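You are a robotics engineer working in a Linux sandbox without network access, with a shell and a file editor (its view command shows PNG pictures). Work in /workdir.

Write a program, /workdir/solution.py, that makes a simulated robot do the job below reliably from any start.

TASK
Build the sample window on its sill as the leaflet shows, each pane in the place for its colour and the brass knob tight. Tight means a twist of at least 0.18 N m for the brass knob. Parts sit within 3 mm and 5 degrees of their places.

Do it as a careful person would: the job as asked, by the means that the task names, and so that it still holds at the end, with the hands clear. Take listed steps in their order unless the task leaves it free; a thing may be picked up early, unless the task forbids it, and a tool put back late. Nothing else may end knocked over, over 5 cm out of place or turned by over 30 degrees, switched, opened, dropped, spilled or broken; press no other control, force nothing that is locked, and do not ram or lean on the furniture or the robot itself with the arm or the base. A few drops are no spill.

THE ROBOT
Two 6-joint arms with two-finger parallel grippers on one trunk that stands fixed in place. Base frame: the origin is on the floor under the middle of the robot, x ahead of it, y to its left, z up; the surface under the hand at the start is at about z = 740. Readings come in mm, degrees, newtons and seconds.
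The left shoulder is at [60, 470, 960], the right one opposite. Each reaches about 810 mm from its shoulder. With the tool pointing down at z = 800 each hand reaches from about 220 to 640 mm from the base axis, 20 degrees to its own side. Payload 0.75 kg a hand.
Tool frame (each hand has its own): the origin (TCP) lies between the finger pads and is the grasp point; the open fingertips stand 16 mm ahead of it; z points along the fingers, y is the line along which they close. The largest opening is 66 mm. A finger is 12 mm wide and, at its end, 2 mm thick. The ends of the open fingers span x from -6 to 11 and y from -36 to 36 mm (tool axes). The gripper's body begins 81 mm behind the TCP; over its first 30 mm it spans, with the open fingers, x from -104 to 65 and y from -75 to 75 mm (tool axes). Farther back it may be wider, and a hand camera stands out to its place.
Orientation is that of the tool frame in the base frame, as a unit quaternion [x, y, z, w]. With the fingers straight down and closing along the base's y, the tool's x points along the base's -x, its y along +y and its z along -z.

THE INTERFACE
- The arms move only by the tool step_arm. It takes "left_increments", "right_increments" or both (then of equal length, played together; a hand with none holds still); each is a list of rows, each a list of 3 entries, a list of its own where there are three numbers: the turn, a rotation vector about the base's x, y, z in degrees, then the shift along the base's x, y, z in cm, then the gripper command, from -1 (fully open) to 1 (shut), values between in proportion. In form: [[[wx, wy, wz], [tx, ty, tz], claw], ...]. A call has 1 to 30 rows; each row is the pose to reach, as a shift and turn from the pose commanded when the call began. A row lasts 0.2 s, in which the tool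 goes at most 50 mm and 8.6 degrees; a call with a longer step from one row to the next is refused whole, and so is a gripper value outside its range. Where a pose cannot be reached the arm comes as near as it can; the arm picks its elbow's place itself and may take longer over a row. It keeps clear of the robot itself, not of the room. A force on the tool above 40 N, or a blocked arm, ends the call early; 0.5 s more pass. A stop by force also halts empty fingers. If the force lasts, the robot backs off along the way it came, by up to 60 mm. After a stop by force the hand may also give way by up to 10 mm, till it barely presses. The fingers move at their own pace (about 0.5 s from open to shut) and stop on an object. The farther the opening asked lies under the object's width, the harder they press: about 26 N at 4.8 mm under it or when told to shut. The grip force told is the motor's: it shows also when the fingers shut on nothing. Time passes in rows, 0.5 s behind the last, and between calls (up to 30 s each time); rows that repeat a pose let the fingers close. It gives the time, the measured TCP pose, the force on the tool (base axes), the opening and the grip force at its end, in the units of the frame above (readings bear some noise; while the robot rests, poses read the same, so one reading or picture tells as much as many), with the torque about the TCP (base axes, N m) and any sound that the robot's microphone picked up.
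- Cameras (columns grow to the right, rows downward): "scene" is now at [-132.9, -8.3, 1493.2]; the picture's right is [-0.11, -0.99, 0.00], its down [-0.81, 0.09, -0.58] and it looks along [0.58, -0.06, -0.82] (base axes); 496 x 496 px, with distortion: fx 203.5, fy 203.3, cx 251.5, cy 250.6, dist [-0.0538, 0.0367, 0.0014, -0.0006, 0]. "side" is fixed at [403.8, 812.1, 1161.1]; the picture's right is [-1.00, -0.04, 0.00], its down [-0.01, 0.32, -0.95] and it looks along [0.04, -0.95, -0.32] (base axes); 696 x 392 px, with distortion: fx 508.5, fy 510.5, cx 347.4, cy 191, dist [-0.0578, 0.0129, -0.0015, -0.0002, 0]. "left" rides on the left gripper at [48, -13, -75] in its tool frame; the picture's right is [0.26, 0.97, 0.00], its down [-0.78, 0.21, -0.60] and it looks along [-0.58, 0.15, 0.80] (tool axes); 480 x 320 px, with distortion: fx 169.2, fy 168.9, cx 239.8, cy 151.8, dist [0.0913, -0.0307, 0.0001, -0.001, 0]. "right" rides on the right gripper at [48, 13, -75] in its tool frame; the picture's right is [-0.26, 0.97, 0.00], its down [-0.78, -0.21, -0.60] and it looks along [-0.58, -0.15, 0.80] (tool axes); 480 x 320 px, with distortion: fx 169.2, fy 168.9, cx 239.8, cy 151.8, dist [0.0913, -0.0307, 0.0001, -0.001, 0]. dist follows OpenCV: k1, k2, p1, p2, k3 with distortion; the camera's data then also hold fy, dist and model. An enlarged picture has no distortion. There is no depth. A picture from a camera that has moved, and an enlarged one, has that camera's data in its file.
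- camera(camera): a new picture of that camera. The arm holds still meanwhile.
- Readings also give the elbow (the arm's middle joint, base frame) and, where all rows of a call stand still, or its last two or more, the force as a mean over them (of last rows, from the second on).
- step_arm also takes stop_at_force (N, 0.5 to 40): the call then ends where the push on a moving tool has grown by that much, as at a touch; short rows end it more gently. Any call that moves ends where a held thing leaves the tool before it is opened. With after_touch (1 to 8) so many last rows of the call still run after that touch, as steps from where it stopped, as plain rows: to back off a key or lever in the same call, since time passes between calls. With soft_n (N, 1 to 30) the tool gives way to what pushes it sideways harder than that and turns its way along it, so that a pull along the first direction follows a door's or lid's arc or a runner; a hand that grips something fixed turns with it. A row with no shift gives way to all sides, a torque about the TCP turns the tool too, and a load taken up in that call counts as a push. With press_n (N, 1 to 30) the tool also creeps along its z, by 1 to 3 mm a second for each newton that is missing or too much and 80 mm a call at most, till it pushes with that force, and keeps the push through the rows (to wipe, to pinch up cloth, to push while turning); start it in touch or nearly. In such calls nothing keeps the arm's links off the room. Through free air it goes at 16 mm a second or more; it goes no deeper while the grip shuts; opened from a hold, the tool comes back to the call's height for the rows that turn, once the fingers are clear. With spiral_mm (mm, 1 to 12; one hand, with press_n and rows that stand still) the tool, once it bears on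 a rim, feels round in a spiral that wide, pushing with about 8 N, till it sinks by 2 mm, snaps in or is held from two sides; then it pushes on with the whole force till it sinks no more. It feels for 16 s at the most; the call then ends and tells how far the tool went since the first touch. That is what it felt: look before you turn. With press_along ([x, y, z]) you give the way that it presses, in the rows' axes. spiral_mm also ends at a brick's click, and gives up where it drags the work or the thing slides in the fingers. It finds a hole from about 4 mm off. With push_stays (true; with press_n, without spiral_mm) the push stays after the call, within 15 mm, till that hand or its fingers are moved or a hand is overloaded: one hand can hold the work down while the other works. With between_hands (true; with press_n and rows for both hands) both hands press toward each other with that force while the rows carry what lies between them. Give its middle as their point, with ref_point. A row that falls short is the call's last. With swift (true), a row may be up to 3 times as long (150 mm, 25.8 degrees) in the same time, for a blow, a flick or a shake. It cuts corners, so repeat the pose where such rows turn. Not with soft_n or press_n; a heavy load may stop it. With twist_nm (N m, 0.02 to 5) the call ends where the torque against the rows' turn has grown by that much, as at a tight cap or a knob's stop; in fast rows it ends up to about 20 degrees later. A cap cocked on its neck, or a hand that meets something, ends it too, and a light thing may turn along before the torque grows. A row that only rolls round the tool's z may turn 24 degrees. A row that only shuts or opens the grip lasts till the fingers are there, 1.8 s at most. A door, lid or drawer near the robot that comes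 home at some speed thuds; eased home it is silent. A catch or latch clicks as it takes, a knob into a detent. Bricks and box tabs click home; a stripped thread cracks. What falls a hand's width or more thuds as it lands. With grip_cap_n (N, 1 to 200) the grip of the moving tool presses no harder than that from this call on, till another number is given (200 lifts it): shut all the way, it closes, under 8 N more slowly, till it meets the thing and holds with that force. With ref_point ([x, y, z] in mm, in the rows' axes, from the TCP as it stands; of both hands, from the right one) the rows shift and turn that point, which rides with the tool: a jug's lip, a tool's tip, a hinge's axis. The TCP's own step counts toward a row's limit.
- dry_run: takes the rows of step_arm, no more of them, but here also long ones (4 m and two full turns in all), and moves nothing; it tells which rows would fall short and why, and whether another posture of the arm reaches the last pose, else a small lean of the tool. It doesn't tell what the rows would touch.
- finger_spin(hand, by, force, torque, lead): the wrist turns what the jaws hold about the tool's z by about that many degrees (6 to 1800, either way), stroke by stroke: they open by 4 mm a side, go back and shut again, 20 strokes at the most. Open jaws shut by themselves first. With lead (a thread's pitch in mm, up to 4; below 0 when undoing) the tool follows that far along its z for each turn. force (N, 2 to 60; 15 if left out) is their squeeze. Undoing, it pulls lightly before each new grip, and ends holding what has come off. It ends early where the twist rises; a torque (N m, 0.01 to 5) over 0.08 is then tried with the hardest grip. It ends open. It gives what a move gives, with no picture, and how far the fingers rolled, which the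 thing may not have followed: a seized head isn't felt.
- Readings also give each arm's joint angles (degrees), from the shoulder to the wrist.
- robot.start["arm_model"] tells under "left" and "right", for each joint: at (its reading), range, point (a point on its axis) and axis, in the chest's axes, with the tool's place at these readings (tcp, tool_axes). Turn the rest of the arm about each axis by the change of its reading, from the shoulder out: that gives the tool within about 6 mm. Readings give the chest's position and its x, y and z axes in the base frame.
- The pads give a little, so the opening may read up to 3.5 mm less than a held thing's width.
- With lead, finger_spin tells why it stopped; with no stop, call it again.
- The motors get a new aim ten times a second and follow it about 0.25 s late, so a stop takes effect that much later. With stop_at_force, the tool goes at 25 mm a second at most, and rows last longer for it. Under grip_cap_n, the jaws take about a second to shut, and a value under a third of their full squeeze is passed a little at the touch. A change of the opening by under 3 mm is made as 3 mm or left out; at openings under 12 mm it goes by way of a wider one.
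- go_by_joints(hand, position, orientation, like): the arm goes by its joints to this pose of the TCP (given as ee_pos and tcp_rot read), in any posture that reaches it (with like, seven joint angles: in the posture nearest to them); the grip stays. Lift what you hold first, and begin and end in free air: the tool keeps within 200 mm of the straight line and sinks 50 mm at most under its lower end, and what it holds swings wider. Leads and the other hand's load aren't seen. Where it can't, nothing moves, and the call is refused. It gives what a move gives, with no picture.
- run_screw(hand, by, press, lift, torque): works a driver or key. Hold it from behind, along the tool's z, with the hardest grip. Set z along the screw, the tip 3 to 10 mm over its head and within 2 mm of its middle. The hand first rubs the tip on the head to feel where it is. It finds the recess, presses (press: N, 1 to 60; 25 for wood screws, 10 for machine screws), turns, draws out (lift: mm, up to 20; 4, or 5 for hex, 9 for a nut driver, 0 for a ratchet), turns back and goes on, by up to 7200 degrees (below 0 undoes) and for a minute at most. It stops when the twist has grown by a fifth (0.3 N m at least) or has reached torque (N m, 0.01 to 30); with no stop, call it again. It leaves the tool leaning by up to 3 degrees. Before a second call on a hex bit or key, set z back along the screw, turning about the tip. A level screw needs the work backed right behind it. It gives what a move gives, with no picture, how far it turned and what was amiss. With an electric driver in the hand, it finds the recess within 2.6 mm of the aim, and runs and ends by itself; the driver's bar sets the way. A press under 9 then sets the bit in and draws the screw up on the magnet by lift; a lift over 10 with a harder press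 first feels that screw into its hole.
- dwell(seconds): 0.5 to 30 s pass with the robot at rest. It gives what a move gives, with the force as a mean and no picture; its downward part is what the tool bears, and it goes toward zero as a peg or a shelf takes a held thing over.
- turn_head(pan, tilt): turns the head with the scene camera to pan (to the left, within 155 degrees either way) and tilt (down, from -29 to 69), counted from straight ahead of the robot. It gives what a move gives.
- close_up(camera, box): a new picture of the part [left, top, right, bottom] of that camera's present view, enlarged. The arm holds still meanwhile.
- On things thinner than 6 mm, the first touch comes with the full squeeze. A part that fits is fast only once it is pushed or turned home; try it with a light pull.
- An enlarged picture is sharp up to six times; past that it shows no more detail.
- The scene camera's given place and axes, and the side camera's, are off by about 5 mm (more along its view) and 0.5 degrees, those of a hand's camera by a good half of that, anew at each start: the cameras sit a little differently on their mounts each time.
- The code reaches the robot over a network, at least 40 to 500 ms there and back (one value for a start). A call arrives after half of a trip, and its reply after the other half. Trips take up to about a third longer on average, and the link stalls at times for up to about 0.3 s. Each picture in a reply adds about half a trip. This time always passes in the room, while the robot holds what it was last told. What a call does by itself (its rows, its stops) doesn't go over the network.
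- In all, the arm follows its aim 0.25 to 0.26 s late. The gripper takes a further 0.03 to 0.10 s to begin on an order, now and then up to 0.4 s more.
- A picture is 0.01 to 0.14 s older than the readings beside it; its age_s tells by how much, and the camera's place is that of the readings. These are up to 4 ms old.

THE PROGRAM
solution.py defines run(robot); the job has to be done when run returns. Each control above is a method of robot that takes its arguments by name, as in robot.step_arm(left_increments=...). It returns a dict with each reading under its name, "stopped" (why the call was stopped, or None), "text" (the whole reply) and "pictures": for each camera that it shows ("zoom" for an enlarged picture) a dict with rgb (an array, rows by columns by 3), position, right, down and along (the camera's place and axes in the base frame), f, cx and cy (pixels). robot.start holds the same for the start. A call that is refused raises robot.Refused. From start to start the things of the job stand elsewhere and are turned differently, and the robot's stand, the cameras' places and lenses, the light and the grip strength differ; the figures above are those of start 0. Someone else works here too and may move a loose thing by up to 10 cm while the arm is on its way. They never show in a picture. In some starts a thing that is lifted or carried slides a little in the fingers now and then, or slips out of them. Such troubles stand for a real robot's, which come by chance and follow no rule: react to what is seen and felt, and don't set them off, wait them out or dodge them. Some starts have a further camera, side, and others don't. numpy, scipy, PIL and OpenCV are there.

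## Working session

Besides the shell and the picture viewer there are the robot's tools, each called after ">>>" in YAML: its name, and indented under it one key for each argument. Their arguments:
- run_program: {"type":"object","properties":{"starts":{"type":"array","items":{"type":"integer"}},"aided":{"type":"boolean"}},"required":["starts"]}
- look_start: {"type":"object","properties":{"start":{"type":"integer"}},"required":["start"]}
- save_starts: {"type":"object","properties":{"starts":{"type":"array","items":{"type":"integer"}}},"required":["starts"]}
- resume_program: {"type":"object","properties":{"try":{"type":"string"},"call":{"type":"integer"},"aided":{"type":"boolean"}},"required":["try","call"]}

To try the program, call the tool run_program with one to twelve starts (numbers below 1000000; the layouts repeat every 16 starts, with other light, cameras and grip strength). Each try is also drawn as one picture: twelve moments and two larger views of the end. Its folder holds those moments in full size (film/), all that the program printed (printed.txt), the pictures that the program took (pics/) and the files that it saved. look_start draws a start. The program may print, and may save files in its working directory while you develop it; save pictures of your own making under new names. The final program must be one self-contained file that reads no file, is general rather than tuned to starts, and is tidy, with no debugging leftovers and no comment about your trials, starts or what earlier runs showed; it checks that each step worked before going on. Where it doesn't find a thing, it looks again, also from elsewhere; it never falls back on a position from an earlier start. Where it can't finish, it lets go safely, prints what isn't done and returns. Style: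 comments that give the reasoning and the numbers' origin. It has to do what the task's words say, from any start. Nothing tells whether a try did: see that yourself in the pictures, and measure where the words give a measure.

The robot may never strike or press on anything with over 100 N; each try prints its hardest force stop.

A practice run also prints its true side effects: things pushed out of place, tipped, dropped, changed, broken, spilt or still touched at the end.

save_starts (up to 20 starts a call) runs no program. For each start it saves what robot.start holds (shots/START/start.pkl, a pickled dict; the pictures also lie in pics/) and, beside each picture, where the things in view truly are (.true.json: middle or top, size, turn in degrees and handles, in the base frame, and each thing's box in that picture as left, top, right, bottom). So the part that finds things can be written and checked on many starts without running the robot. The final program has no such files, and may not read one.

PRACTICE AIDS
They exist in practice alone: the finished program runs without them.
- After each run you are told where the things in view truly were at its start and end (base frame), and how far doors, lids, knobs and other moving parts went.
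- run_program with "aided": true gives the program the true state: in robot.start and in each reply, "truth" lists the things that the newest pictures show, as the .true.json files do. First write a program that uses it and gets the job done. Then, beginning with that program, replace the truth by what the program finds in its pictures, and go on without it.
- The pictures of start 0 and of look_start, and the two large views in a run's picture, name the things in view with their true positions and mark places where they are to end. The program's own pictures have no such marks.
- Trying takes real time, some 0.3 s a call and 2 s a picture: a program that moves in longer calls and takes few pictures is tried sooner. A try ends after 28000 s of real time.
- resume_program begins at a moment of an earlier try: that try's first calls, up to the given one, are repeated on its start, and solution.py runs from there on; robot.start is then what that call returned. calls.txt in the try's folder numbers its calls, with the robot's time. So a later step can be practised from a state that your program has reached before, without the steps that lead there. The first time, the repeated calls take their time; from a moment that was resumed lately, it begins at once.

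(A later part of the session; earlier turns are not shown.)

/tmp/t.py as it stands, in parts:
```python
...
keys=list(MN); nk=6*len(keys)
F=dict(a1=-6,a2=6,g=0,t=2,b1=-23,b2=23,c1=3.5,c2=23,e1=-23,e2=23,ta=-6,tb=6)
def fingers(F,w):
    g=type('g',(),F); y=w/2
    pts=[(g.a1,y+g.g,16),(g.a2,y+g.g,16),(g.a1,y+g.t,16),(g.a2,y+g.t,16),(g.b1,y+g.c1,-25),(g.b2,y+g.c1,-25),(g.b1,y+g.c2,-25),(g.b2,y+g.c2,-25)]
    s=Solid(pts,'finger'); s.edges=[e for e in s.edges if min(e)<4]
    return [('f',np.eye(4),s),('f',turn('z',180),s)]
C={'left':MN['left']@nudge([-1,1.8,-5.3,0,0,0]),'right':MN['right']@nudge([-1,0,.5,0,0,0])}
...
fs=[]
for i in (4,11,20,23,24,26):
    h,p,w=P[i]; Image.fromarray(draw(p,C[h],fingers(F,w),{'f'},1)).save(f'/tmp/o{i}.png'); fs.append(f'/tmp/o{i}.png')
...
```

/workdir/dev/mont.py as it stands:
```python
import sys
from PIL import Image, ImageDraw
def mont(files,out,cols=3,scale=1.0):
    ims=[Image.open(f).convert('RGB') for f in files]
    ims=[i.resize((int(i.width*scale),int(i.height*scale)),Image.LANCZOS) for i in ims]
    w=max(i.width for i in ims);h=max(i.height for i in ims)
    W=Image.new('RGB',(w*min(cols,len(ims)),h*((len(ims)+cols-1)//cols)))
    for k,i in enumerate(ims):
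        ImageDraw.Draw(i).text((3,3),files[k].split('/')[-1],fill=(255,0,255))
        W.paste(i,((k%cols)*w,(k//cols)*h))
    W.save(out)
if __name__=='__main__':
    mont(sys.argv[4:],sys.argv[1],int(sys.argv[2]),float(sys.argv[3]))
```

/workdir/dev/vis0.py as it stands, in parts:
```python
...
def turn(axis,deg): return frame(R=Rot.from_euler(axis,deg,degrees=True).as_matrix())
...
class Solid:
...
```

View /tmp/a.png

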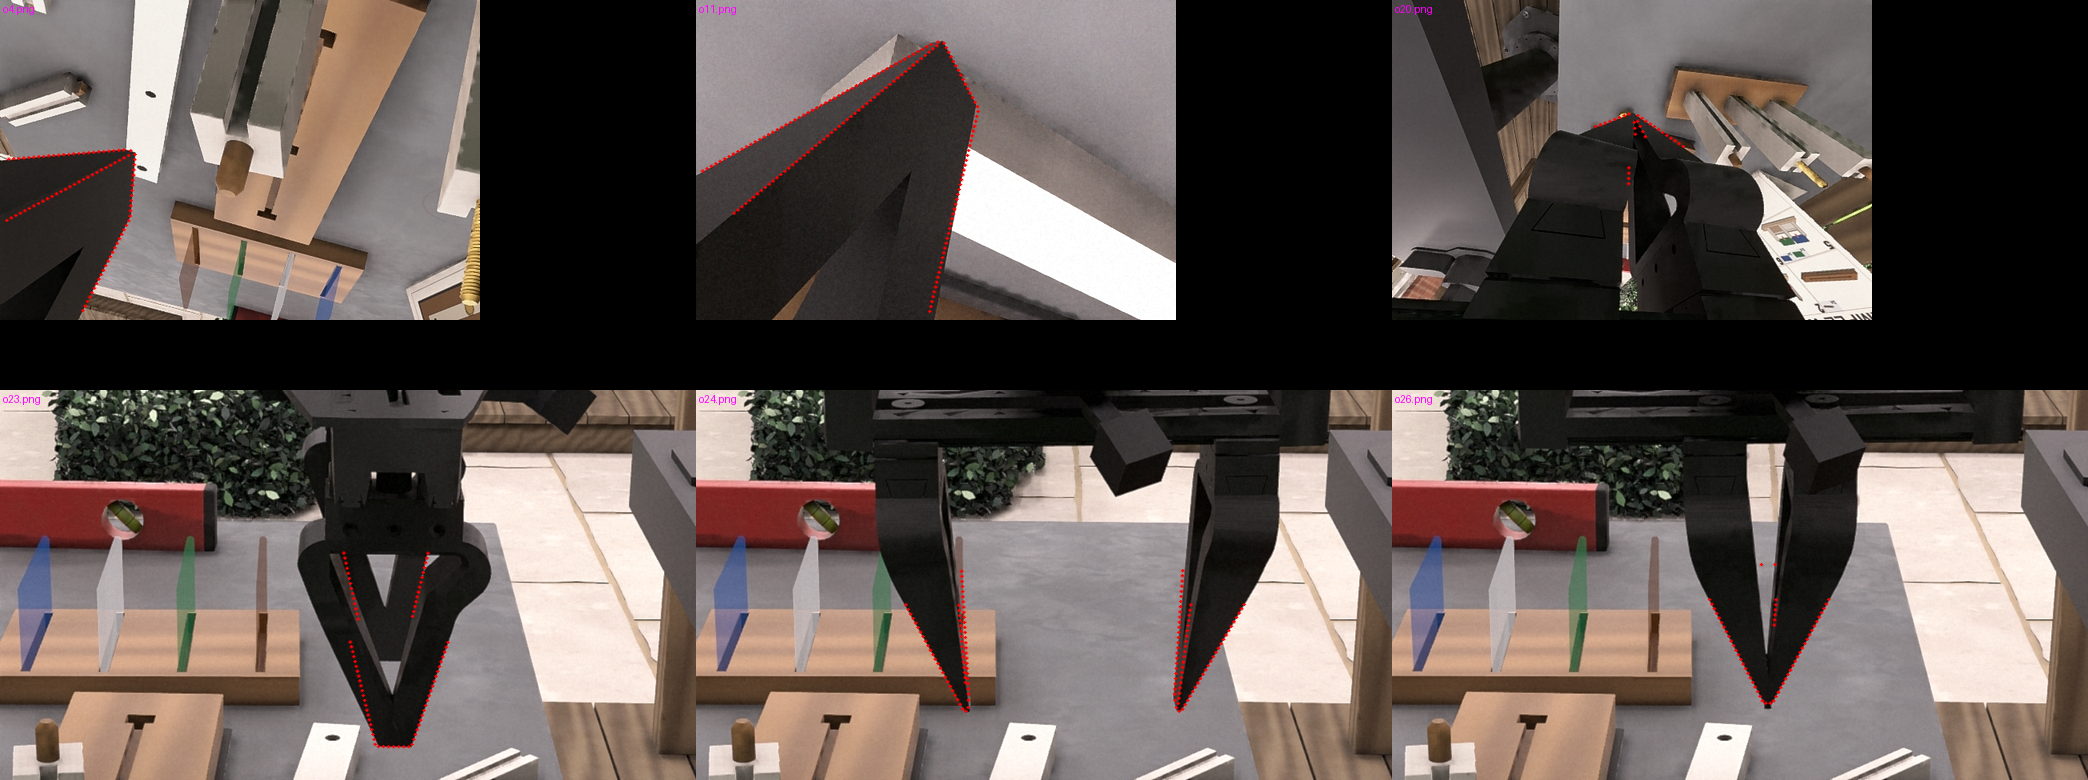

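```bash
cd /workdir; python3 - <<'EOF'
s=open('/tmp/t.py').read()
s=s.replace("return [('f',np.eye(4),s),('f',turn('z',180),s)]","s2=Solid(np.array(pts)*[1,-1,1],'finger'); s2.edges=s.edges\n    return [('f',np.eye(4),s),('f',np.eye(4),s2)]").replace("b1=-23,b2=23,c1=3.5,c2=23","b1=-20,b2=16,c1=3,c2=20").replace("(4,11,20,23,24,26)","(11,23,26)")
open('/tmp/t.py','w').write(s)
EOF
python3 /tmp/t.py
```

```text
{'a1': -4.18, 'a2': 5.85, 'g': -0.33, 't': 1.11, 'b1': -18.55, 'b2': 14.0, 'c1': 3.62, 'c2': 19.42} 0.9439643981512341
[array([-1.17,  3.24, -2.68,  0.01, -0.  ,  0.19]), array([-0.18, -0.17,  4.34, -0.09,  0.05, -0.18])]
```

View /tmp/a.png

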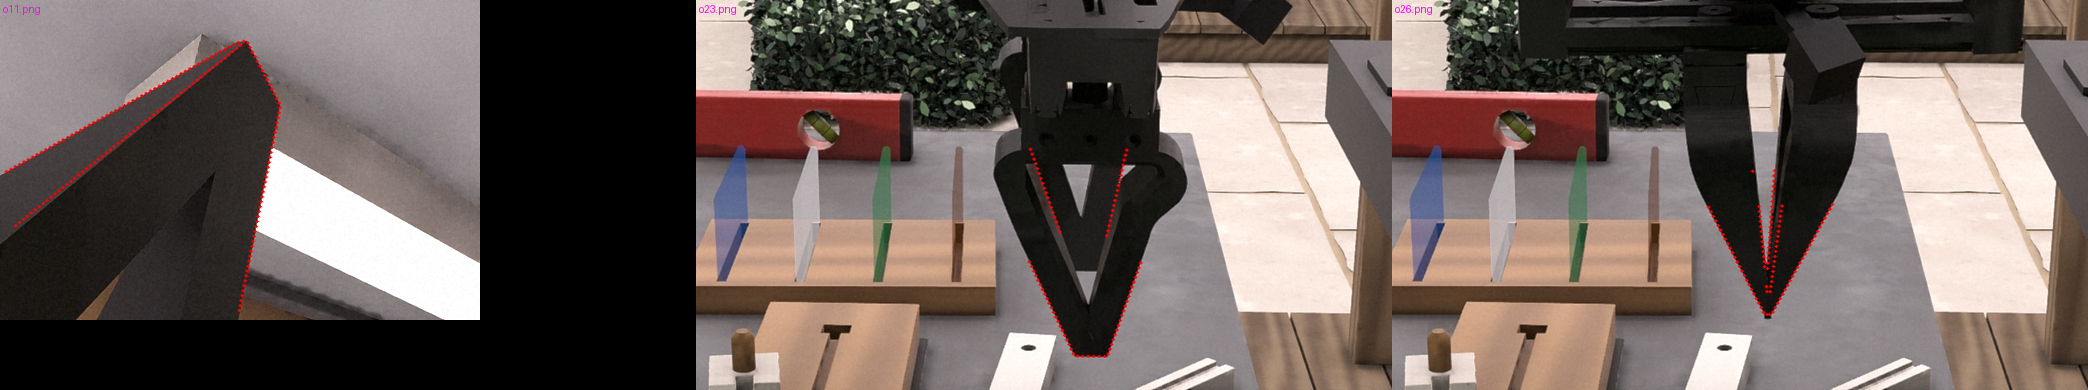

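```bash
cd /workdir; ls; ls dev runs; wc dev/*.py; cat dev/vis0.py
```

```text
dev
pics
runs
shots
solution.py
start0
dev:
arm0.py
geo.py
kin.py
mont.py
off.py
vis0.py
x0.py

runs:
002_start0
002_start1
003_start0
004_start0
005_start0
   47   194  3031 dev/arm0.py
   30   116  2599 dev/geo.py
   23    49  1023 dev/kin.py
   13    39   625 dev/mont.py
   46   226  3189 dev/off.py
  146   426  8189 dev/vis0.py
   34   135  1951 dev/x0.py
  339  1185 20607 total
import numpy as np, cv2
from scipy.spatial import ConvexHull
from scipy.spatial.transform import Rotation as Rot
from scipy.ndimage import map_coordinates

def unit(v): return np.asarray(v,float)/np.linalg.norm(v)
def frame(p=(0,0,0),R=None):
    T=np.eye(4); T[:3,3]=p
    if R is not None: T[:3,:3]=R
    return T
def turn(axis,deg): return frame(R=Rot.from_euler(axis,deg,degrees=True).as_matrix())
def inv(T): return frame(-T[:3,:3].T@T[:3,3],T[:3,:3].T)
def apply(T,X): return np.asarray(X,float)@T[:3,:3].T+T[:3,3]
def nudge(d): return frame(d[:3],Rot.from_rotvec(d[3:]).as_matrix())
def gap(A,B):
    D=inv(A)@B; return np.r_[D[:3,3],Rot.from_matrix(D[:3,:3]).as_rotvec()]
def adjoint(T):
    R=T[:3,:3]; A=np.zeros((6,6)); A[:3,:3]=A[3:,3:]=R; A[:3,3:]=np.cross(T[:3,3],R.T).T; return A

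COLOUR={'table':(105,103,105),'wood':(160,110,68),'white':(215,207,203),'dark':(42,42,45),'hole':(70,45,28),'brass':(190,150,60),'robot':(45,43,43),'unknown':(120,115,105),
 'bronze':(120,65,40),'green':(50,140,70),'frosted':(205,200,205),'blue':(50,85,180)}
ALPHA={'bronze':.5,'green':.5,'frosted':.75,'blue':.55}
class Solid:
    def __init__(s,pts,stuff,edges=True):
        pts=np.array(pts,float); h=ConvexHull(pts); s.stuff=stuff; s.pts=pts
        eq=h.equations; _,i=np.unique(np.round(eq,4)+0.,axis=0,return_index=True); s.planes=eq[np.sort(i)]
        on=np.abs(pts@s.planes[:,:3].T+s.planes[:,3])<1e-3
        both=on.astype(int)@on.T.astype(int)
        s.edges=[(a,b) for a in h.vertices for b in h.vertices if a<b and both[a,b]>=2] if edges else []
def box(x0,x1,y0,y1,z0,z1,stuff,**k): return Solid([(x,y,z) for x in (x0,x1) for y in (y0,y1) for z in (z0,z1)],stuff,**k)
def lathe(x,prof,stuff,n=16):
    a=np.arange(n)*2*np.pi/n; k=2/(1+np.cos(np.pi/n))
    return Solid([(x+k*r*np.cos(t),k*r*np.sin(t),z) for r,z in prof for t in a],stuff)

def cast(solids,o,V):
    """solids: list of (name,T,Solid). first opaque hit + first glass hit"""
    N=len(V); depth=np.full((2,N),np.inf); who=np.full((2,N),-1); nor=np.zeros((2,N,3))
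    for k,(name,T,s) in enumerate(solids):
        c=apply(T,s.pts.mean(0))-o; r2=((s.pts-s.pts.mean(0))**2).sum(1).max()
        idx=np.flatnonzero(c@c-(V@c)**2<r2)
        if not len(idx): continue
        n=s.planes[:,:3]@T[:3,:3].T; d=s.planes[:,3]+n@(o-T[:3,3])
        nv=V[idx]@n.T; nv[np.abs(nv)<1e-12]=1e-12; t=-d/nv
        tin=np.where(nv<0,t,-np.inf); f=tin.argmax(1); t0=tin.max(1); t1=np.where(nv>0,t,np.inf).min(1)
        g=int(s.stuff in ALPHA)
        hit=(t0<t1)&(t0>0)&(t0<depth[g,idx]); i=idx[hit]
        depth[g,i]=t0[hit]; who[g,i]=k; nor[g,i]=n[f[hit]]
    glass=depth[1]<depth[0]
    col=np.array([COLOUR[s.stuff] for _,_,s in solids]+[COLOUR['unknown']],float)
    al=np.array([ALPHA.get(s.stuff,1) for _,_,s in solids]+[0])
    C=col[who[0]]*(0.74+0.26*nor[0,:,2:])
    a=(al[who[1]]*glass)[:,None]; C=C*(1-a)+a*col[who[1]]*.85
    g=glass.astype(int); i=np.arange(N)
    return depth[g,i],who[g,i],nor[g,i],C,who[0]
def camT(p): return frame(p['position'],Rot.from_matrix(np.array([p['right'],p['down'],p['along']]).T).as_matrix())
def project(p,C,X):
    Y=apply(inv(C),X); return Y[...,:2]/np.maximum(Y[...,2:],1e-3)*p['f']+[p['cx'],p['cy']]
def rays(p,C,uv):
    V=np.c_[(uv-[p['cx'],p['cy']])/p['f'],np.ones(len(uv))]@C[:3,:3].T
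    return V/np.linalg.norm(V,axis=1)[:,None]
def samples(p,C,solids,use,step=7):
    H,W=p['rgb'].shape[:2]; o=C[:3,3]; out=[]
    for k,(name,T,s) in enumerate(solids):
        if name not in use or not s.edges: continue
        P=apply(T,s.pts); z=(P-o)@C[:3,2]; U=project(p,C,P)
        if z.max()<10: continue
        if z.min()>10 and ((U.max(0)<0).any() or (U.min(0)>(W,H)).any()): continue
        for a,b in s.edges:
            L=np.linalg.norm(U[a]-U[b])
            if L<2.5: continue
            n=int(np.clip(L/step,1,200)); t=(np.arange(n)+.5)/n
            if min(z[a],z[b])>10: t=t*z[a]/(t*z[a]+(1-t)*z[b])
            out.append(np.c_[P[a]+t[:,None]*(P[b]-P[a]),np.tile(unit(P[b]-P[a]),(n,1)),np.full(n,k),np.full(n,a),np.full(n,b),t])
    if not out: return None
    S=np.vstack(out); uv=project(p,C,S[:,:3])
    ok=(uv>5).all(1)&(uv<(W-6,H-6)).all(1)&((S[:,:3]-o)@C[:3,2]>15); S=S[ok]; uv=uv[ok]
    if not len(S): return None
    X=S[:,:3]; own=S[:,6].astype(int); tan=project(p,C,X+.1*S[:,3:6])-uv; tan/=np.linalg.norm(tan,axis=1)[:,None]+1e-12; nrm=tan[:,::-1]*[1,-1]
    N=len(S)
    d,w,n,col,back=[a.reshape(4,N,*a.shape[1:]) for a in cast(solids,o,rays(p,C,np.vstack([uv+k*nrm for k in (-2.5,-.3,.3,2.5)])))]
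    dist=np.linalg.norm(X-o,axis=1); tol=.5+6*dist/p['f']
    ids={}; mat=np.array([ids.setdefault((nm,s.stuff),len(ids)) for nm,_,s in solids]+[-1])
    stuff=np.array([s.stuff for _,_,s in solids]+['unknown'])
    mine=(w[1:3]==own)&(np.abs(d[1:3]-dist)<tol)
    same=mat[w[1]]==mat[w[2]]
    crease=(n[1]*n[2]).sum(1)<.75
    step_=np.abs(np.minimum(d[1],1e5)-np.minimum(d[2],1e5))>2*tol
    ok=mine.any(0)&(d[1:3].min(0)>dist-tol)&(~same|crease|step_)&(mat[w[0]]==mat[w[1]])&(mat[w[3]]==mat[w[2]])
    ok&=~same|(((n[0]*n[1]).sum(1)>.9)&((n[2]*n[3]).sum(1)>.9))
    ok&=~(stuff[w]=='robot').any(0)
    vague=(stuff[back]=='unknown').any(0)
    r=dict(X=X,uv=uv,nrm=nrm,own=own,expect=np.log(col[3]/col[0]),same=same,vague=vague,ab=S[:,7:9].astype(int),t=S[:,9])
    return {k:v[ok] for k,v in r.items()}
BASIS=np.array([[1,1,1],[1.5,0,-1.5],[-1,2,-1]]).T/3
def candidates(p,S,reach,K=5):
    img=p['rgb'].astype(np.float32); s=np.arange(-reach-3,reach+3.1,1.)
    tan=S['nrm'][:,::-1]*[1,-1]; prof=0
    for k in (-2,-1,0,1,2):
        U=(S['uv'][:,None]+s[None,:,None]*S['nrm'][:,None]+k*tan[:,None]).astype(np.float32)
        prof=prof+cv2.remap(img,U[...,0],U[...,1],cv2.INTER_LINEAR,borderMode=cv2.BORDER_REPLICATE)/5
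    g=np.linalg.norm(prof[:,3:-1]-prof[:,1:-3],axis=2)
    lg=np.log(prof+6); D=((lg[:,5:-1]+lg[:,6:])-(lg[:,1:-5]+lg[:,:-6]))/2@BASIS
    a,b,c=g[:,:-2],g[:,1:-1],g[:,2:]
    peak=(b>a)&(b>=c); off=s[3:-3]+.5*(a-c)/np.minimum(a-2*b+c,-1e-6)
    E=(S['expect']@BASIS)[:,None]
    sig=np.array([.25,.06,.04])+np.array([.25,.35,.35])*np.abs(E)+S['vague'][:,None,None]*np.array([.6,.4,.3])
    size=np.linalg.norm(D*[1,2,2],axis=2)
    w=peak*np.exp(-.5*(((D-E)/sig)**2).sum(2))*size**2/(size**2+.08**2)*b**2/(b**2+8**2)
    i=np.argsort(-w,axis=1)[:,:K]
    return np.take_along_axis(off,i,1),np.take_along_axis(w,i,1)
def slope(p,C,S):
    Y=apply(inv(C),S['X']); n=S['nrm']
    g=np.c_[n,-(n*Y[:,:2]).sum(1)/Y[:,2]]*(p['f']/Y[:,2:])@C[:3,:3].T
    return np.c_[g,np.cross(S['X'],g)]
def draw(p,C,solids,use,scale=2,res=None):
    im=cv2.resize(p['rgb'],None,fx=scale,fy=scale,interpolation=cv2.INTER_CUBIC).copy()
    S=samples(p,C,solids,use,5)
    if S is not None:
        for u in S['uv']: cv2.circle(im,tuple(np.round(((u+.5)*scale-.5)*8).astype(int).tolist()),8,(255,0,0),-1,cv2.LINE_AA,3)
    return im

FLOOR=.03
def merit(r,off,w,sig,wt):
    return (wt*np.log1p((w*np.exp(-.5*((r[...,None]-off)/sig[:,None])**2)).sum(-1)/FLOOR)).sum(-1)
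def settle(J,off,w,wt,sig0,z,z0,widths):
    for k in widths:
        sig=np.hypot(sig0,k); r=J@z
        a=w*np.exp(-.5*((r[:,None]-off)/sig[:,None])**2); a/=a.sum(1,keepdims=True)+FLOOR
        g=wt/sig**2; H=np.eye(len(z))+(J.T*(g*a.sum(1)))@J
        z=np.linalg.solve(H,z0+J.T@(g*(a*off).sum(1)))
    return z,H,a.sum(1)
def solve(J,off,w,wt,sig0,z0,groups,rng):
    """groups: list of direction matrices (n x k) to be searched at random"""
    value=lambda z: merit(J@z,off,w,sig0*1.5,wt)-.5*((z-z0)**2).sum()
    best=settle(J,off,w,wt,sig0,np.zeros(len(z0)),z0,(2,1.4,1,.5,0,0))
    for B in groups:
        JB=J@B; s=np.linalg.norm(JB,axis=1); i=np.flatnonzero(s>1)
        if len(i)<5: continue
        if len(i)>300: i=rng.choice(i,300,replace=False)
        wide=np.hypot(sig0,.25*s); Y=rng.normal(size=(1500,B.shape[1]))*rng.uniform(.3,1.5,(1500,1))
        m=merit((J@best[0])[i]+Y@JB[i].T,off[i],w[i],wide[i],wt[i])-.5*(Y**2).sum(1)
        base=best[0]
        for y in Y[np.argsort(-m)[:6]]:
            t=settle(J,off,w,wt,sig0,base+B@y,z0,[k*s for k in (.25,.2,.15,.1,.07,.04,.02,.01,0,0)])
            if value(t[0])>value(best[0]): best=t
    return best
```

```bash
cd /workdir; cat dev/arm0.py dev/geo.py dev/off.py dev/mont.py
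```

```text
import pickle
J6=[0,1,3,4,5,6]
LOW=np.radians([-175,-104,2,-175,-105,-175]); HIGH=np.radians([175,70,178,175,126,175])
SIDE={'left':1,'right':-1}
def rz(a): c,s=np.cos(a),np.sin(a); return np.array([[c,-s,0,0],[s,c,0,0],[0,0,1,0],[0,0,0,1]])
def ry(a): c,s=np.cos(a),np.sin(a); return np.array([[c,0,s,0],[0,1,0,0],[-s,0,c,0],[0,0,0,1]])
UP=(59.55,0,300); FORE=300; HAND=199.74
def fk(h,q):
    s=-SIDE[h]
    return frame((60,-470*s,960))@rz(s*q[0])@ry(q[1])@frame(UP)@ry(q[2])@frame((0,0,FORE))@rz(s*q[3])@ry(q[4])@rz(s*q[5])@frame((0,0,HAND))
def ik(h,T):
    s=-SIDE[h]; w=T[:3,3]-HAND*T[:3,2]-(60,-470*s,960); a=np.hypot(59.55,300); d=np.linalg.norm(w)
    if d>a+FORE: return None
    q1=np.arctan2(w[1],w[0]); e=np.arccos((d*d-a*a-FORE**2)/(2*a*FORE)); b=np.arctan2(59.55,300)
    q2=np.arctan2(np.hypot(w[0],w[1]),w[2])-np.arctan2(FORE*np.sin(e),a+FORE*np.cos(e))-b; q3=e+b
    R=((rz(q1)@ry(q2+q3)).T@T)[:3,:3]
    return np.array([s*q1,q2,q3,s*np.arctan2(R[1,2],R[0,2]),np.arccos(R[2,2]),s*np.arctan2(R[2,1],-R[2,0])])
def tool(p,az,tilt,roll=0): return frame(p)@turn('z',az)@turn('y',180-tilt)@turn('z',roll)
def camproj(c,P): return project(c,camT(c),np.array(P,float))
class X:
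    def __init__(s,robot):
        s.r=robot; s.st=dict(robot.start); s.log=[]; s.claw={'left':-1,'right':-1}
        s.cmd={h:s.q(h) for h in SIDE}
    def pose(s,h): return frame(s.st[h+'_ee_pos'],Rot.from_quat(s.st[h+'_tcp_rot']).as_matrix())
    def q(s,h): return ik(h,s.pose(h))
    def play(s,h,Q,**opts):
        for i in range(0,len(Q),30):
            T0=fk(h,s.cmd[h]); rows=[]
            for q in Q[i:i+30]:
                T=fk(h,q); rows.append([Rot.from_matrix(T[:3,:3]@T0[:3,:3].T).as_rotvec(degrees=True).tolist(),((T-T0)[:3,3]/10).tolist(),s.claw[h]])
            r=s.r.step_arm(**{h+'_increments':rows},**opts); s.st.update(r); s.cmd[h]=q
            s.log.append(('move',dict(s.cmd),{k:v for k,v in r.items() if k!='pictures'},h))
            msg=[x for x in r['text'].split('\n') if 'reach' in x or 'stopped' in x or 'clear' in x or 'short' in x]
            if msg: print(len(s.log),msg)
            if r['stopped']: s.cmd[h]=s.q(h); break
    def go(s,h,T,hold=2):
        q=ik(h,T) if np.ndim(T)==2 else T
        if q is None or (q<LOW+.03).any() or (q>HIGH-.03).any() or q[4]<.2: print('unreachable',h,T[:3,3],q); return False
        q0=s.cmd[h]; F=[fk(h,q0+(q-q0)*t) for t in np.linspace(0,1,21)]
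        g=np.array([gap(a,b) for a,b in zip(F,F[1:])]); n=int(max(np.linalg.norm(g[:,:3],axis=1).max()*20/35,np.linalg.norm(g[:,3:],axis=1).max()*20/.13))+1
        s.play(h,[q0+(q-q0)*min(1,(i+1)/n) for i in range(n+hold)]); return True
    def pic(s,cam,box=None,tag=''):
        r=s.r.camera(camera=cam) if box is None else s.r.close_up(camera=cam,box=[int(b) for b in box])
        p=r['pictures'][cam if box is None else 'zoom']
        s.log.append(('pic',cam,box,tag,p,{k:v for k,v in s.st.items() if k!='pictures'},r.get('truth')))
        return p
    def save(s): pickle.dump(s.log,open('log.pkl','wb'))
import sys; sys.path.insert(0,'/workdir/dev')
from vis0 import *
import pickle
from PIL import Image
np.set_printoptions(precision=2,suppress=True,linewidth=200)
D0=dict(sl=165,sw=45,pitch=124,mw=6.3,sg=3.3,H=147,gw=3.3,gd=7,dr=4,dtip=2.5,dch=3,sr=3,bl=49.,bg=3.3,bd=5,tw=2.5,tz=3,hr=4.3,hm=3.5,pl=55.5,pc=2.5,slot=3,slotl=57,rp=124,ps=70,kn=9,kh=9,kt=21,kr=14,ktr=10,px=13,py=12)
def models(d):
    g=type('g',(),d); M={}
    M['sill']=[box(-170,170,-50,50,-30,-27,'dark'),box(-g.sl,g.sl,-g.sw,g.sw,-27,0,'wood')]+[box(x-g.mw,x+g.mw,-g.mw,g.mw,-1,.02,'hole') for x in (-g.pitch,0,g.pitch)]+[box(-g.pitch,g.pitch,-g.sg,g.sg,-1,.02,'hole')]
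    cheeks=[box(-g.px,g.px,g.gw,g.py,0,g.H,'white'),box(-g.px,g.px,-g.py,-g.gw,0,g.H,'white')]
    M['stile']=cheeks+[box(-g.px,g.px-g.gd,-g.gw,g.gw,0,g.H,'white'),lathe(0,[(g.dr,g.H),(g.dr,161-g.dch),(g.dtip,161)],'wood')]
    M['mullion']=cheeks+[box(g.gd-g.px,g.px-g.gd,-g.gw,g.gw,0,g.H,'white'),lathe(0,[(g.sr,g.H),(g.sr,177)],'brass')]
    M['bar']=[box(-g.bl,g.bl,g.bg,10,-8,8,'white'),box(-g.bl,g.bl,-10,-g.bg,-8,8,'white'),box(-g.bl,g.bl,-g.bg,g.bg,g.bd-8,8-g.bd,'white'),box(g.bl,55.5,-g.tw,g.tw,-g.tz,g.tz,'wood'),box(-55.5,-g.bl,-g.tw,g.tw,-g.tz,g.tz,'wood')]
    M['rail']=[box(-145,145,-14,14,-9,9,'white')]+[lathe(x,[(r,8),(r,9.02)],'hole') for x,r in ((-g.rp,g.hr),(0,g.hm),(g.rp,g.hr))]
    M['knob']=[lathe(0,[(g.kn,0),(g.kn,g.kh)],'brass'),lathe(0,[(g.kr,g.kh),(g.kr,g.kt),(g.ktr,23.5)],'brass')]
    for c in ALPHA: M[c]=[Solid([(sx*x,y,sz*z) for sx in (1,-1) for sz in (1,-1) for y in (-2.5,2.5) for x,z in ((g.pl,36-g.pc),(g.pl-g.pc,36))],c)]
    M['postblock']=[box(-40,40,-105,105,-28,0,'wood')]
    M['paneblock']=[box(-65,65,-100,100,-20,0,'wood')]+[box(-g.slotl,g.slotl,y-g.slot,y+g.slot,-1,.02,'hole') for y in (-75,-25,25,75)]
    M['table']=[box(200,850,-700,700,700,740,'table',edges=False)]
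    return M
def at(x,y,z,yaw): return frame((x,y,z))@turn('z',yaw)
def truth_poses(things):
    O={'table':('table',np.eye(4))}
    kind={'window stile':('stile',768),'window mullion':('mullion',768),'frosted pane':('frosted',781),'bronze pane':('bronze',781),'tinted pane':('blue',781),'solar pane':('green',781),'glazing bar':('bar',748),'head rail':('rail',749),'brass knob':('knob',740),'post block':('postblock',768),'window sill':('sill',770),'pane block':('paneblock',760)}
    for t in things:
        if t['name'] in kind:
            k,z=kind[t['name']]; n=k if k not in O else k+'2'
            O[n]=(k,at(*t['centre'][:2],z,t['yaw']))
    return O
def solids_of(O,M): return [(n,T,s) for n,(k,T) in O.items() for s in M[k]]
from geo import *
def fit(shots,O,sigO,D=None,sigD={},rounds=(50,20,8,5,4),verbose=False,extra=None,use=None):
    """shots: list of dict(pics=[...],C=4x4,sig=6). O: name->(kind,T). returns nothing, in place"""
    D=dict(D or D0); rng=np.random.default_rng(0)
    names=[n for n in O if n in sigO]; dn=list(sigD)
    sig=np.concatenate([s['sig'] for s in shots]+[sigO[n] for n in names]+[[sigD[k] for k in dn]])
    n=len(sig); tot=np.zeros(n); io={nm:6*len(shots)+6*i for i,nm in enumerate(names)}; iD=n-len(dn)
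    for it,reach in enumerate(rounds):
        M=models(D); so=solids_of(O,M); dso=[]
        for k in dn:
            so2=solids_of(O,models({**D,k:D[k]+.01})); dso.append([apply(T,b.pts)-apply(T,a.pts) for (_,T,a),(_,_,b) in zip(so,so2)])
        Js=[];offs=[];ws=[];wts=[];sg=[];tag=[]
        for si,s in enumerate(shots):
            for p in s['pics']:
                C=s['C']; S=samples(p,C,so+(extra(s) if extra else []),use or set(O))
                if S is None or not len(S['X']): continue
                off,w=candidates(p,S,reach); G=slope(p,C,S); J=np.zeros((len(G),n))
                J[:,6*si:6*si+6]=-G@adjoint(C)
                nm=np.array([so[k][0] for k in S['own']])
                for o in set(nm)&set(io): J[nm==o,io[o]:io[o]+6]=G[nm==o]@adjoint(O[o][1])
                for j,ds in enumerate(dso):
                    dX=np.array([ds[k][a]*(1-t)+ds[k][b]*t for k,(a,b),t in zip(S['own'],S['ab'],S['t'])])/.01
                    J[:,iD+j]=(G[:,:3]*dX).sum(1)
                _,iv,cnt=np.unique(np.c_[S['own'],S['ab']],axis=0,return_inverse=True,return_counts=True)
                Js.append(J);offs.append(off);ws.append(w);wts.append(cnt[iv.ravel()]**-.5);sg.append(np.hypot(.6,.15*np.linalg.norm(G[:,:3],axis=1)));tag+=[(si,x) for x in nm]
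        J=np.vstack(Js)*sig; I=np.eye(n)
        groups=[I[:,6*i:6*i+6]*(1 if it==0 else .3) for i in range(len(shots))] if reach>10 else []
        z,H,a=solve(J,np.vstack(offs),np.vstack(ws),np.concatenate(wts),np.concatenate(sg),-tot,groups,rng)
        tot+=z; d=z*sig
        for si,s in enumerate(shots): s['C']=s['C']@nudge(d[6*si:6*si+6])
        for o in io: O[o]=(O[o][0],O[o][1]@nudge(d[io[o]:io[o]+6]))
        for j,k in enumerate(dn): D[k]+=d[iD+j]
    sd=np.sqrt(np.diag(np.linalg.inv(H)))*sig
    ts=np.array([t[0] for t in tag])
    for si,s in enumerate(shots): s['sd']=sd[6*si:6*si+6]; s['in']=(round(a[ts==si].mean(),2),(ts==si).sum()) if (ts==si).any() else (0,0)
    if verbose: print({k:(round(float(D[k]),2),round(float(sd[iD+j]),2)) for j,k in enumerate(dn)})
    return D
def shots_of(L):
    shots=[];last=None
    for e in L:
        if e[0]=='move': last=None if last is None or last['cam']!='scene' else last
        if e[0]=='pic' and e[2] is not None:
            if last is None or last['cam']!=e[1] or np.linalg.norm(last['pics'][0]['position']-e[4]['position'])>2 or np.linalg.norm(last['pics'][0]['along']-e[4]['along'])>.005:
                last=dict(cam=e[1],pics=[],C=camT(e[4]),C0=camT(e[4]),st=e[5],tag=e[3],sig=np.r_[[5]*3,[.01]*3] if e[1] in('scene','side') else np.r_[[6]*3,[.04]*3]); shots.append(last)
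            last['pics'].append(e[4])
    return shots
import sys
from PIL import Image, ImageDraw
def mont(files,out,cols=3,scale=1.0):
    ims=[Image.open(f).convert('RGB') for f in files]
    ims=[i.resize((int(i.width*scale),int(i.height*scale)),Image.LANCZOS) for i in ims]
    w=max(i.width for i in ims);h=max(i.height for i in ims)
    W=Image.new('RGB',(w*min(cols,len(ims)),h*((len(ims)+cols-1)//cols)))
    for k,i in enumerate(ims):
        ImageDraw.Draw(i).text((3,3),files[k].split('/')[-1],fill=(255,0,255))
        W.paste(i,((k%cols)*w,(k//cols)*h))
    W.save(out)
if __name__=='__main__':
    mont(sys.argv[4:],sys.argv[1],int(sys.argv[2]),float(sys.argv[3]))
```

```bash
cd /workdir; ls start0/pics shots/0/pics; cat shots/0/pics/000_scene.true.json | head -c 5000; echo; cat solution.py | tail -40
```

```text
shots/0/pics:
000_left.json
000_left.png
000_left.true.json
000_right.json
000_right.png
000_right.true.json
000_scene.json
000_scene.png
000_scene.true.json
000_side.json
000_side.png
000_side.true.json

start0/pics:
000_left.json
000_left.png
000_right.json
000_right.png
000_scene.json
000_scene.png
000_side.json
000_side.png
{"time_s": 0.0, "things": [{"name": "window stile", "centre": [646.0, 276.0, 837.0], "size": [26.0, 24.0, 183.0], "yaw": -80.0, "tilt": 0, "foot_top_z": [746.0, 929.0], "box": [168, 186, 182, 214]}, {"name": "window mullion", "centre": [577.0, 264.0, 845.0], "size": [26.0, 24.0, 199.0], "yaw": -80.0, "tilt": 0, "foot_top_z": [746.0, 945.0], "box": [168, 196, 183, 224]}, {"name": "window stile", "centre": [508.0, 252.0, 837.0], "size": [26.0, 24.0, 183.0], "yaw": 100.0, "tilt": 0, "foot_top_z": [746.0, 929.0], "box": [168, 206, 185, 235]}, {"name": "frosted pane", "centre": [563.0, -293.0, 781.0], "size": [111.0, 5.0, 72.0], "yaw":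 -88.0, "tilt": 0, "foot_top_z": [745.0, 817.0], "box": [283, 206, 307, 218]}, {"name": "bronze pane", "centre": [463.0, -296.0, 781.0], "size": [111.0, 5.0, 72.0], "yaw": -88.0, "tilt": 0, "foot_top_z": [745.0, 817.0], "box": [287, 222, 313, 233]}, {"name": "tinted pane", "centre": [613.0, -291.0, 781.0], "size": [111.0, 5.0, 72.0], "yaw": -88.0, "tilt": 0, "foot_top_z": [745.0, 817.0], "box": [280, 200, 298, 210]}, {"name": "solar pane", "centre": [513.0, -294.0, 781.0], "size": [111.0, 5.0, 72.0], "yaw": -88.0, "tilt": 0, "foot_top_z": [745.0, 817.0], "box": [285, 214, 310, 225]}, {"name": "glazing bar", "centre": [359.0, 83.0, 748.0], "size": [111.0, 20.0, 16.0], "yaw": -92.0, "tilt": 0, "foot_top_z": [740.0, 756.0], "box": [206, 255, 232, 261]}, {"name": "glazing bar", "centre": [336.0, -92.0, 748.0], "size": [111.0, 20.0, 16.0], "yaw": -134.0, "tilt": 0, "foot_top_z": [740.0, 756.0], "box": [249, 251, 271, 267]}, {"name": "head rail", "centre": [427.0, -16.0, 749.0], "size": [290.0, 28.0, 18.0], "yaw": -96.0, "tilt": 0, "foot_top_z": [740.0, 758.0], "box": [209, 240, 272, 247]}, {"name": "brass knob", "centre": [412.0, 176.0, 752.0], "size": [28.0, 28.0, 24.0], "yaw": 57.0, "tilt": 0, "foot_top_z": [740.0, 763.0], "box": [195, 246, 201, 253]}, {"name": "post block", "centre": [577.0, 264.0, 754.0], "size": [80.0, 210.0, 28.0], "yaw": -80.0, "tilt": 0, "foot_top_z": [740.0, 768.0], "box": [172, 206, 192, 243]}, {"name": "window sill", "centre": [525.0, -10.0, 755.0], "size": [340.0, 100.0, 30.0], "yaw": -90.0, "tilt": 0, "foot_top_z": [740.0, 770.0], "box": [202, 215, 274, 240]}, {"name": "pane block", "centre": [538.0, -294.0, 750.0], "size": [130.0, 200.0, 20.0], "yaw": -88.0, "tilt": 0, "foot_top_z": [740.0, 760.0], "box": [277, 205, 314, 239]}]}
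        s.play(h,[q0+(q-q0)*min(1,(i+1)/n) for i in range(n+hold)]); return True
    def pic(s,cam,box=None,tag=''):
        r=s.r.camera(camera=cam) if box is None else s.r.close_up(camera=cam,box=[int(b) for b in box])
        p=r['pictures'][cam if box is None else 'zoom']
        s.log.append(('pic',cam,box,tag,p,{k:v for k,v in s.st.items() if k!='pictures'},r.get('truth')))
        return p
    def save(s): pickle.dump(s.log,open('log.pkl','wb'))
def run(robot):
    x=X(robot)
    def look(h,T,pts=(),tag=''):
        if not x.go(h,T): return
        c=x.pic(h,[0,0,480,320],tag)
        for P,w in pts:
            u,v=camproj(c,P)
            u=np.clip(u,w,480-w); v=np.clip(v,w*2/3,320-w*2/3)
            x.pic(h,[u-w,v-w*2/3,u+w,v+w*2/3],tag)
    look('left',tool([530,270,990],-60,0),[([508,252,915],60),([577,264,920],60)])
    look('left',tool([530,340,990],-90,40),[([508,252,915],60),([577,264,920],60)])
    x.go('left',tool([330,250,1000],-45,0))
    look('left',tool([345,170,800],-60,10),[([359,139,748],50),([412,176,750],50)])
    look('left',tool([340,170,790],-45,30),[([359,139,748],50),([412,176,750],50),([440,110,758],50)])
    x.go('left',tool([330,250,1000],-45,0))
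    look('right',tool([320,-150,800],55,15),[([298,-132,748],50),([414,-140,758],50)])
    look('right',tool([500,-150,860],90,20),[([525,-134,770],50),([414,-140,758],50)])
    x.go('right',tool([400,-250,950],45,0))
    look('right',tool([400,-294,850],0,20),[([463,-296,790],100)])
    x.go('right',tool([400,-400,1000],45,0))
    for roll,claw in ((0,-1),(-90,-1),(-90,0),(-90,1),(0,1),(-45,1)):
        x.claw['left']=claw
        x.go('left',tool([400,280,960],roll,0),hold=4)
        c=x.pic('side',[0,0,696,392]); u,v=camproj(c,[400,280,1050]); x.pic('side',[u-220,0,u+220,248],'hand'); u,v=camproj(c,[400,280,985]); x.pic('side',[u-100,v-56,u+100,v+56],'hand'); x.pic('left',[0,0,480,320],'hand')
    x.go('left',tool([400,250,1000],-45,0))
    for h,T in (('left',tool([500,100,1000],-90,40)),('right',tool([400,-200,900],45,10))):
        x.go(h,T); q0=x.cmd[h]
        for a in list(np.arange(0,2.6,.25))+list(np.arange(2.25,-2.6,-.25))+list(np.arange(-2.25,.1,.25)):
            qq=q0+np.radians(a)*np.array([.6,.6,.6,1.5,1.5,1.5]); x.play(h,[qq]*2); x.log.append(('joint',h,qq,x.log[-1][2]))
        for i in range(6):
            r=robot.dwell(seconds=3); x.log.append(('joint',h,qq,{k:v for k,v in r.items() if k!='pictures'}))
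        x.go(h,tool([330,620*SIDE[h],1060],0,0))
    x.save()
```

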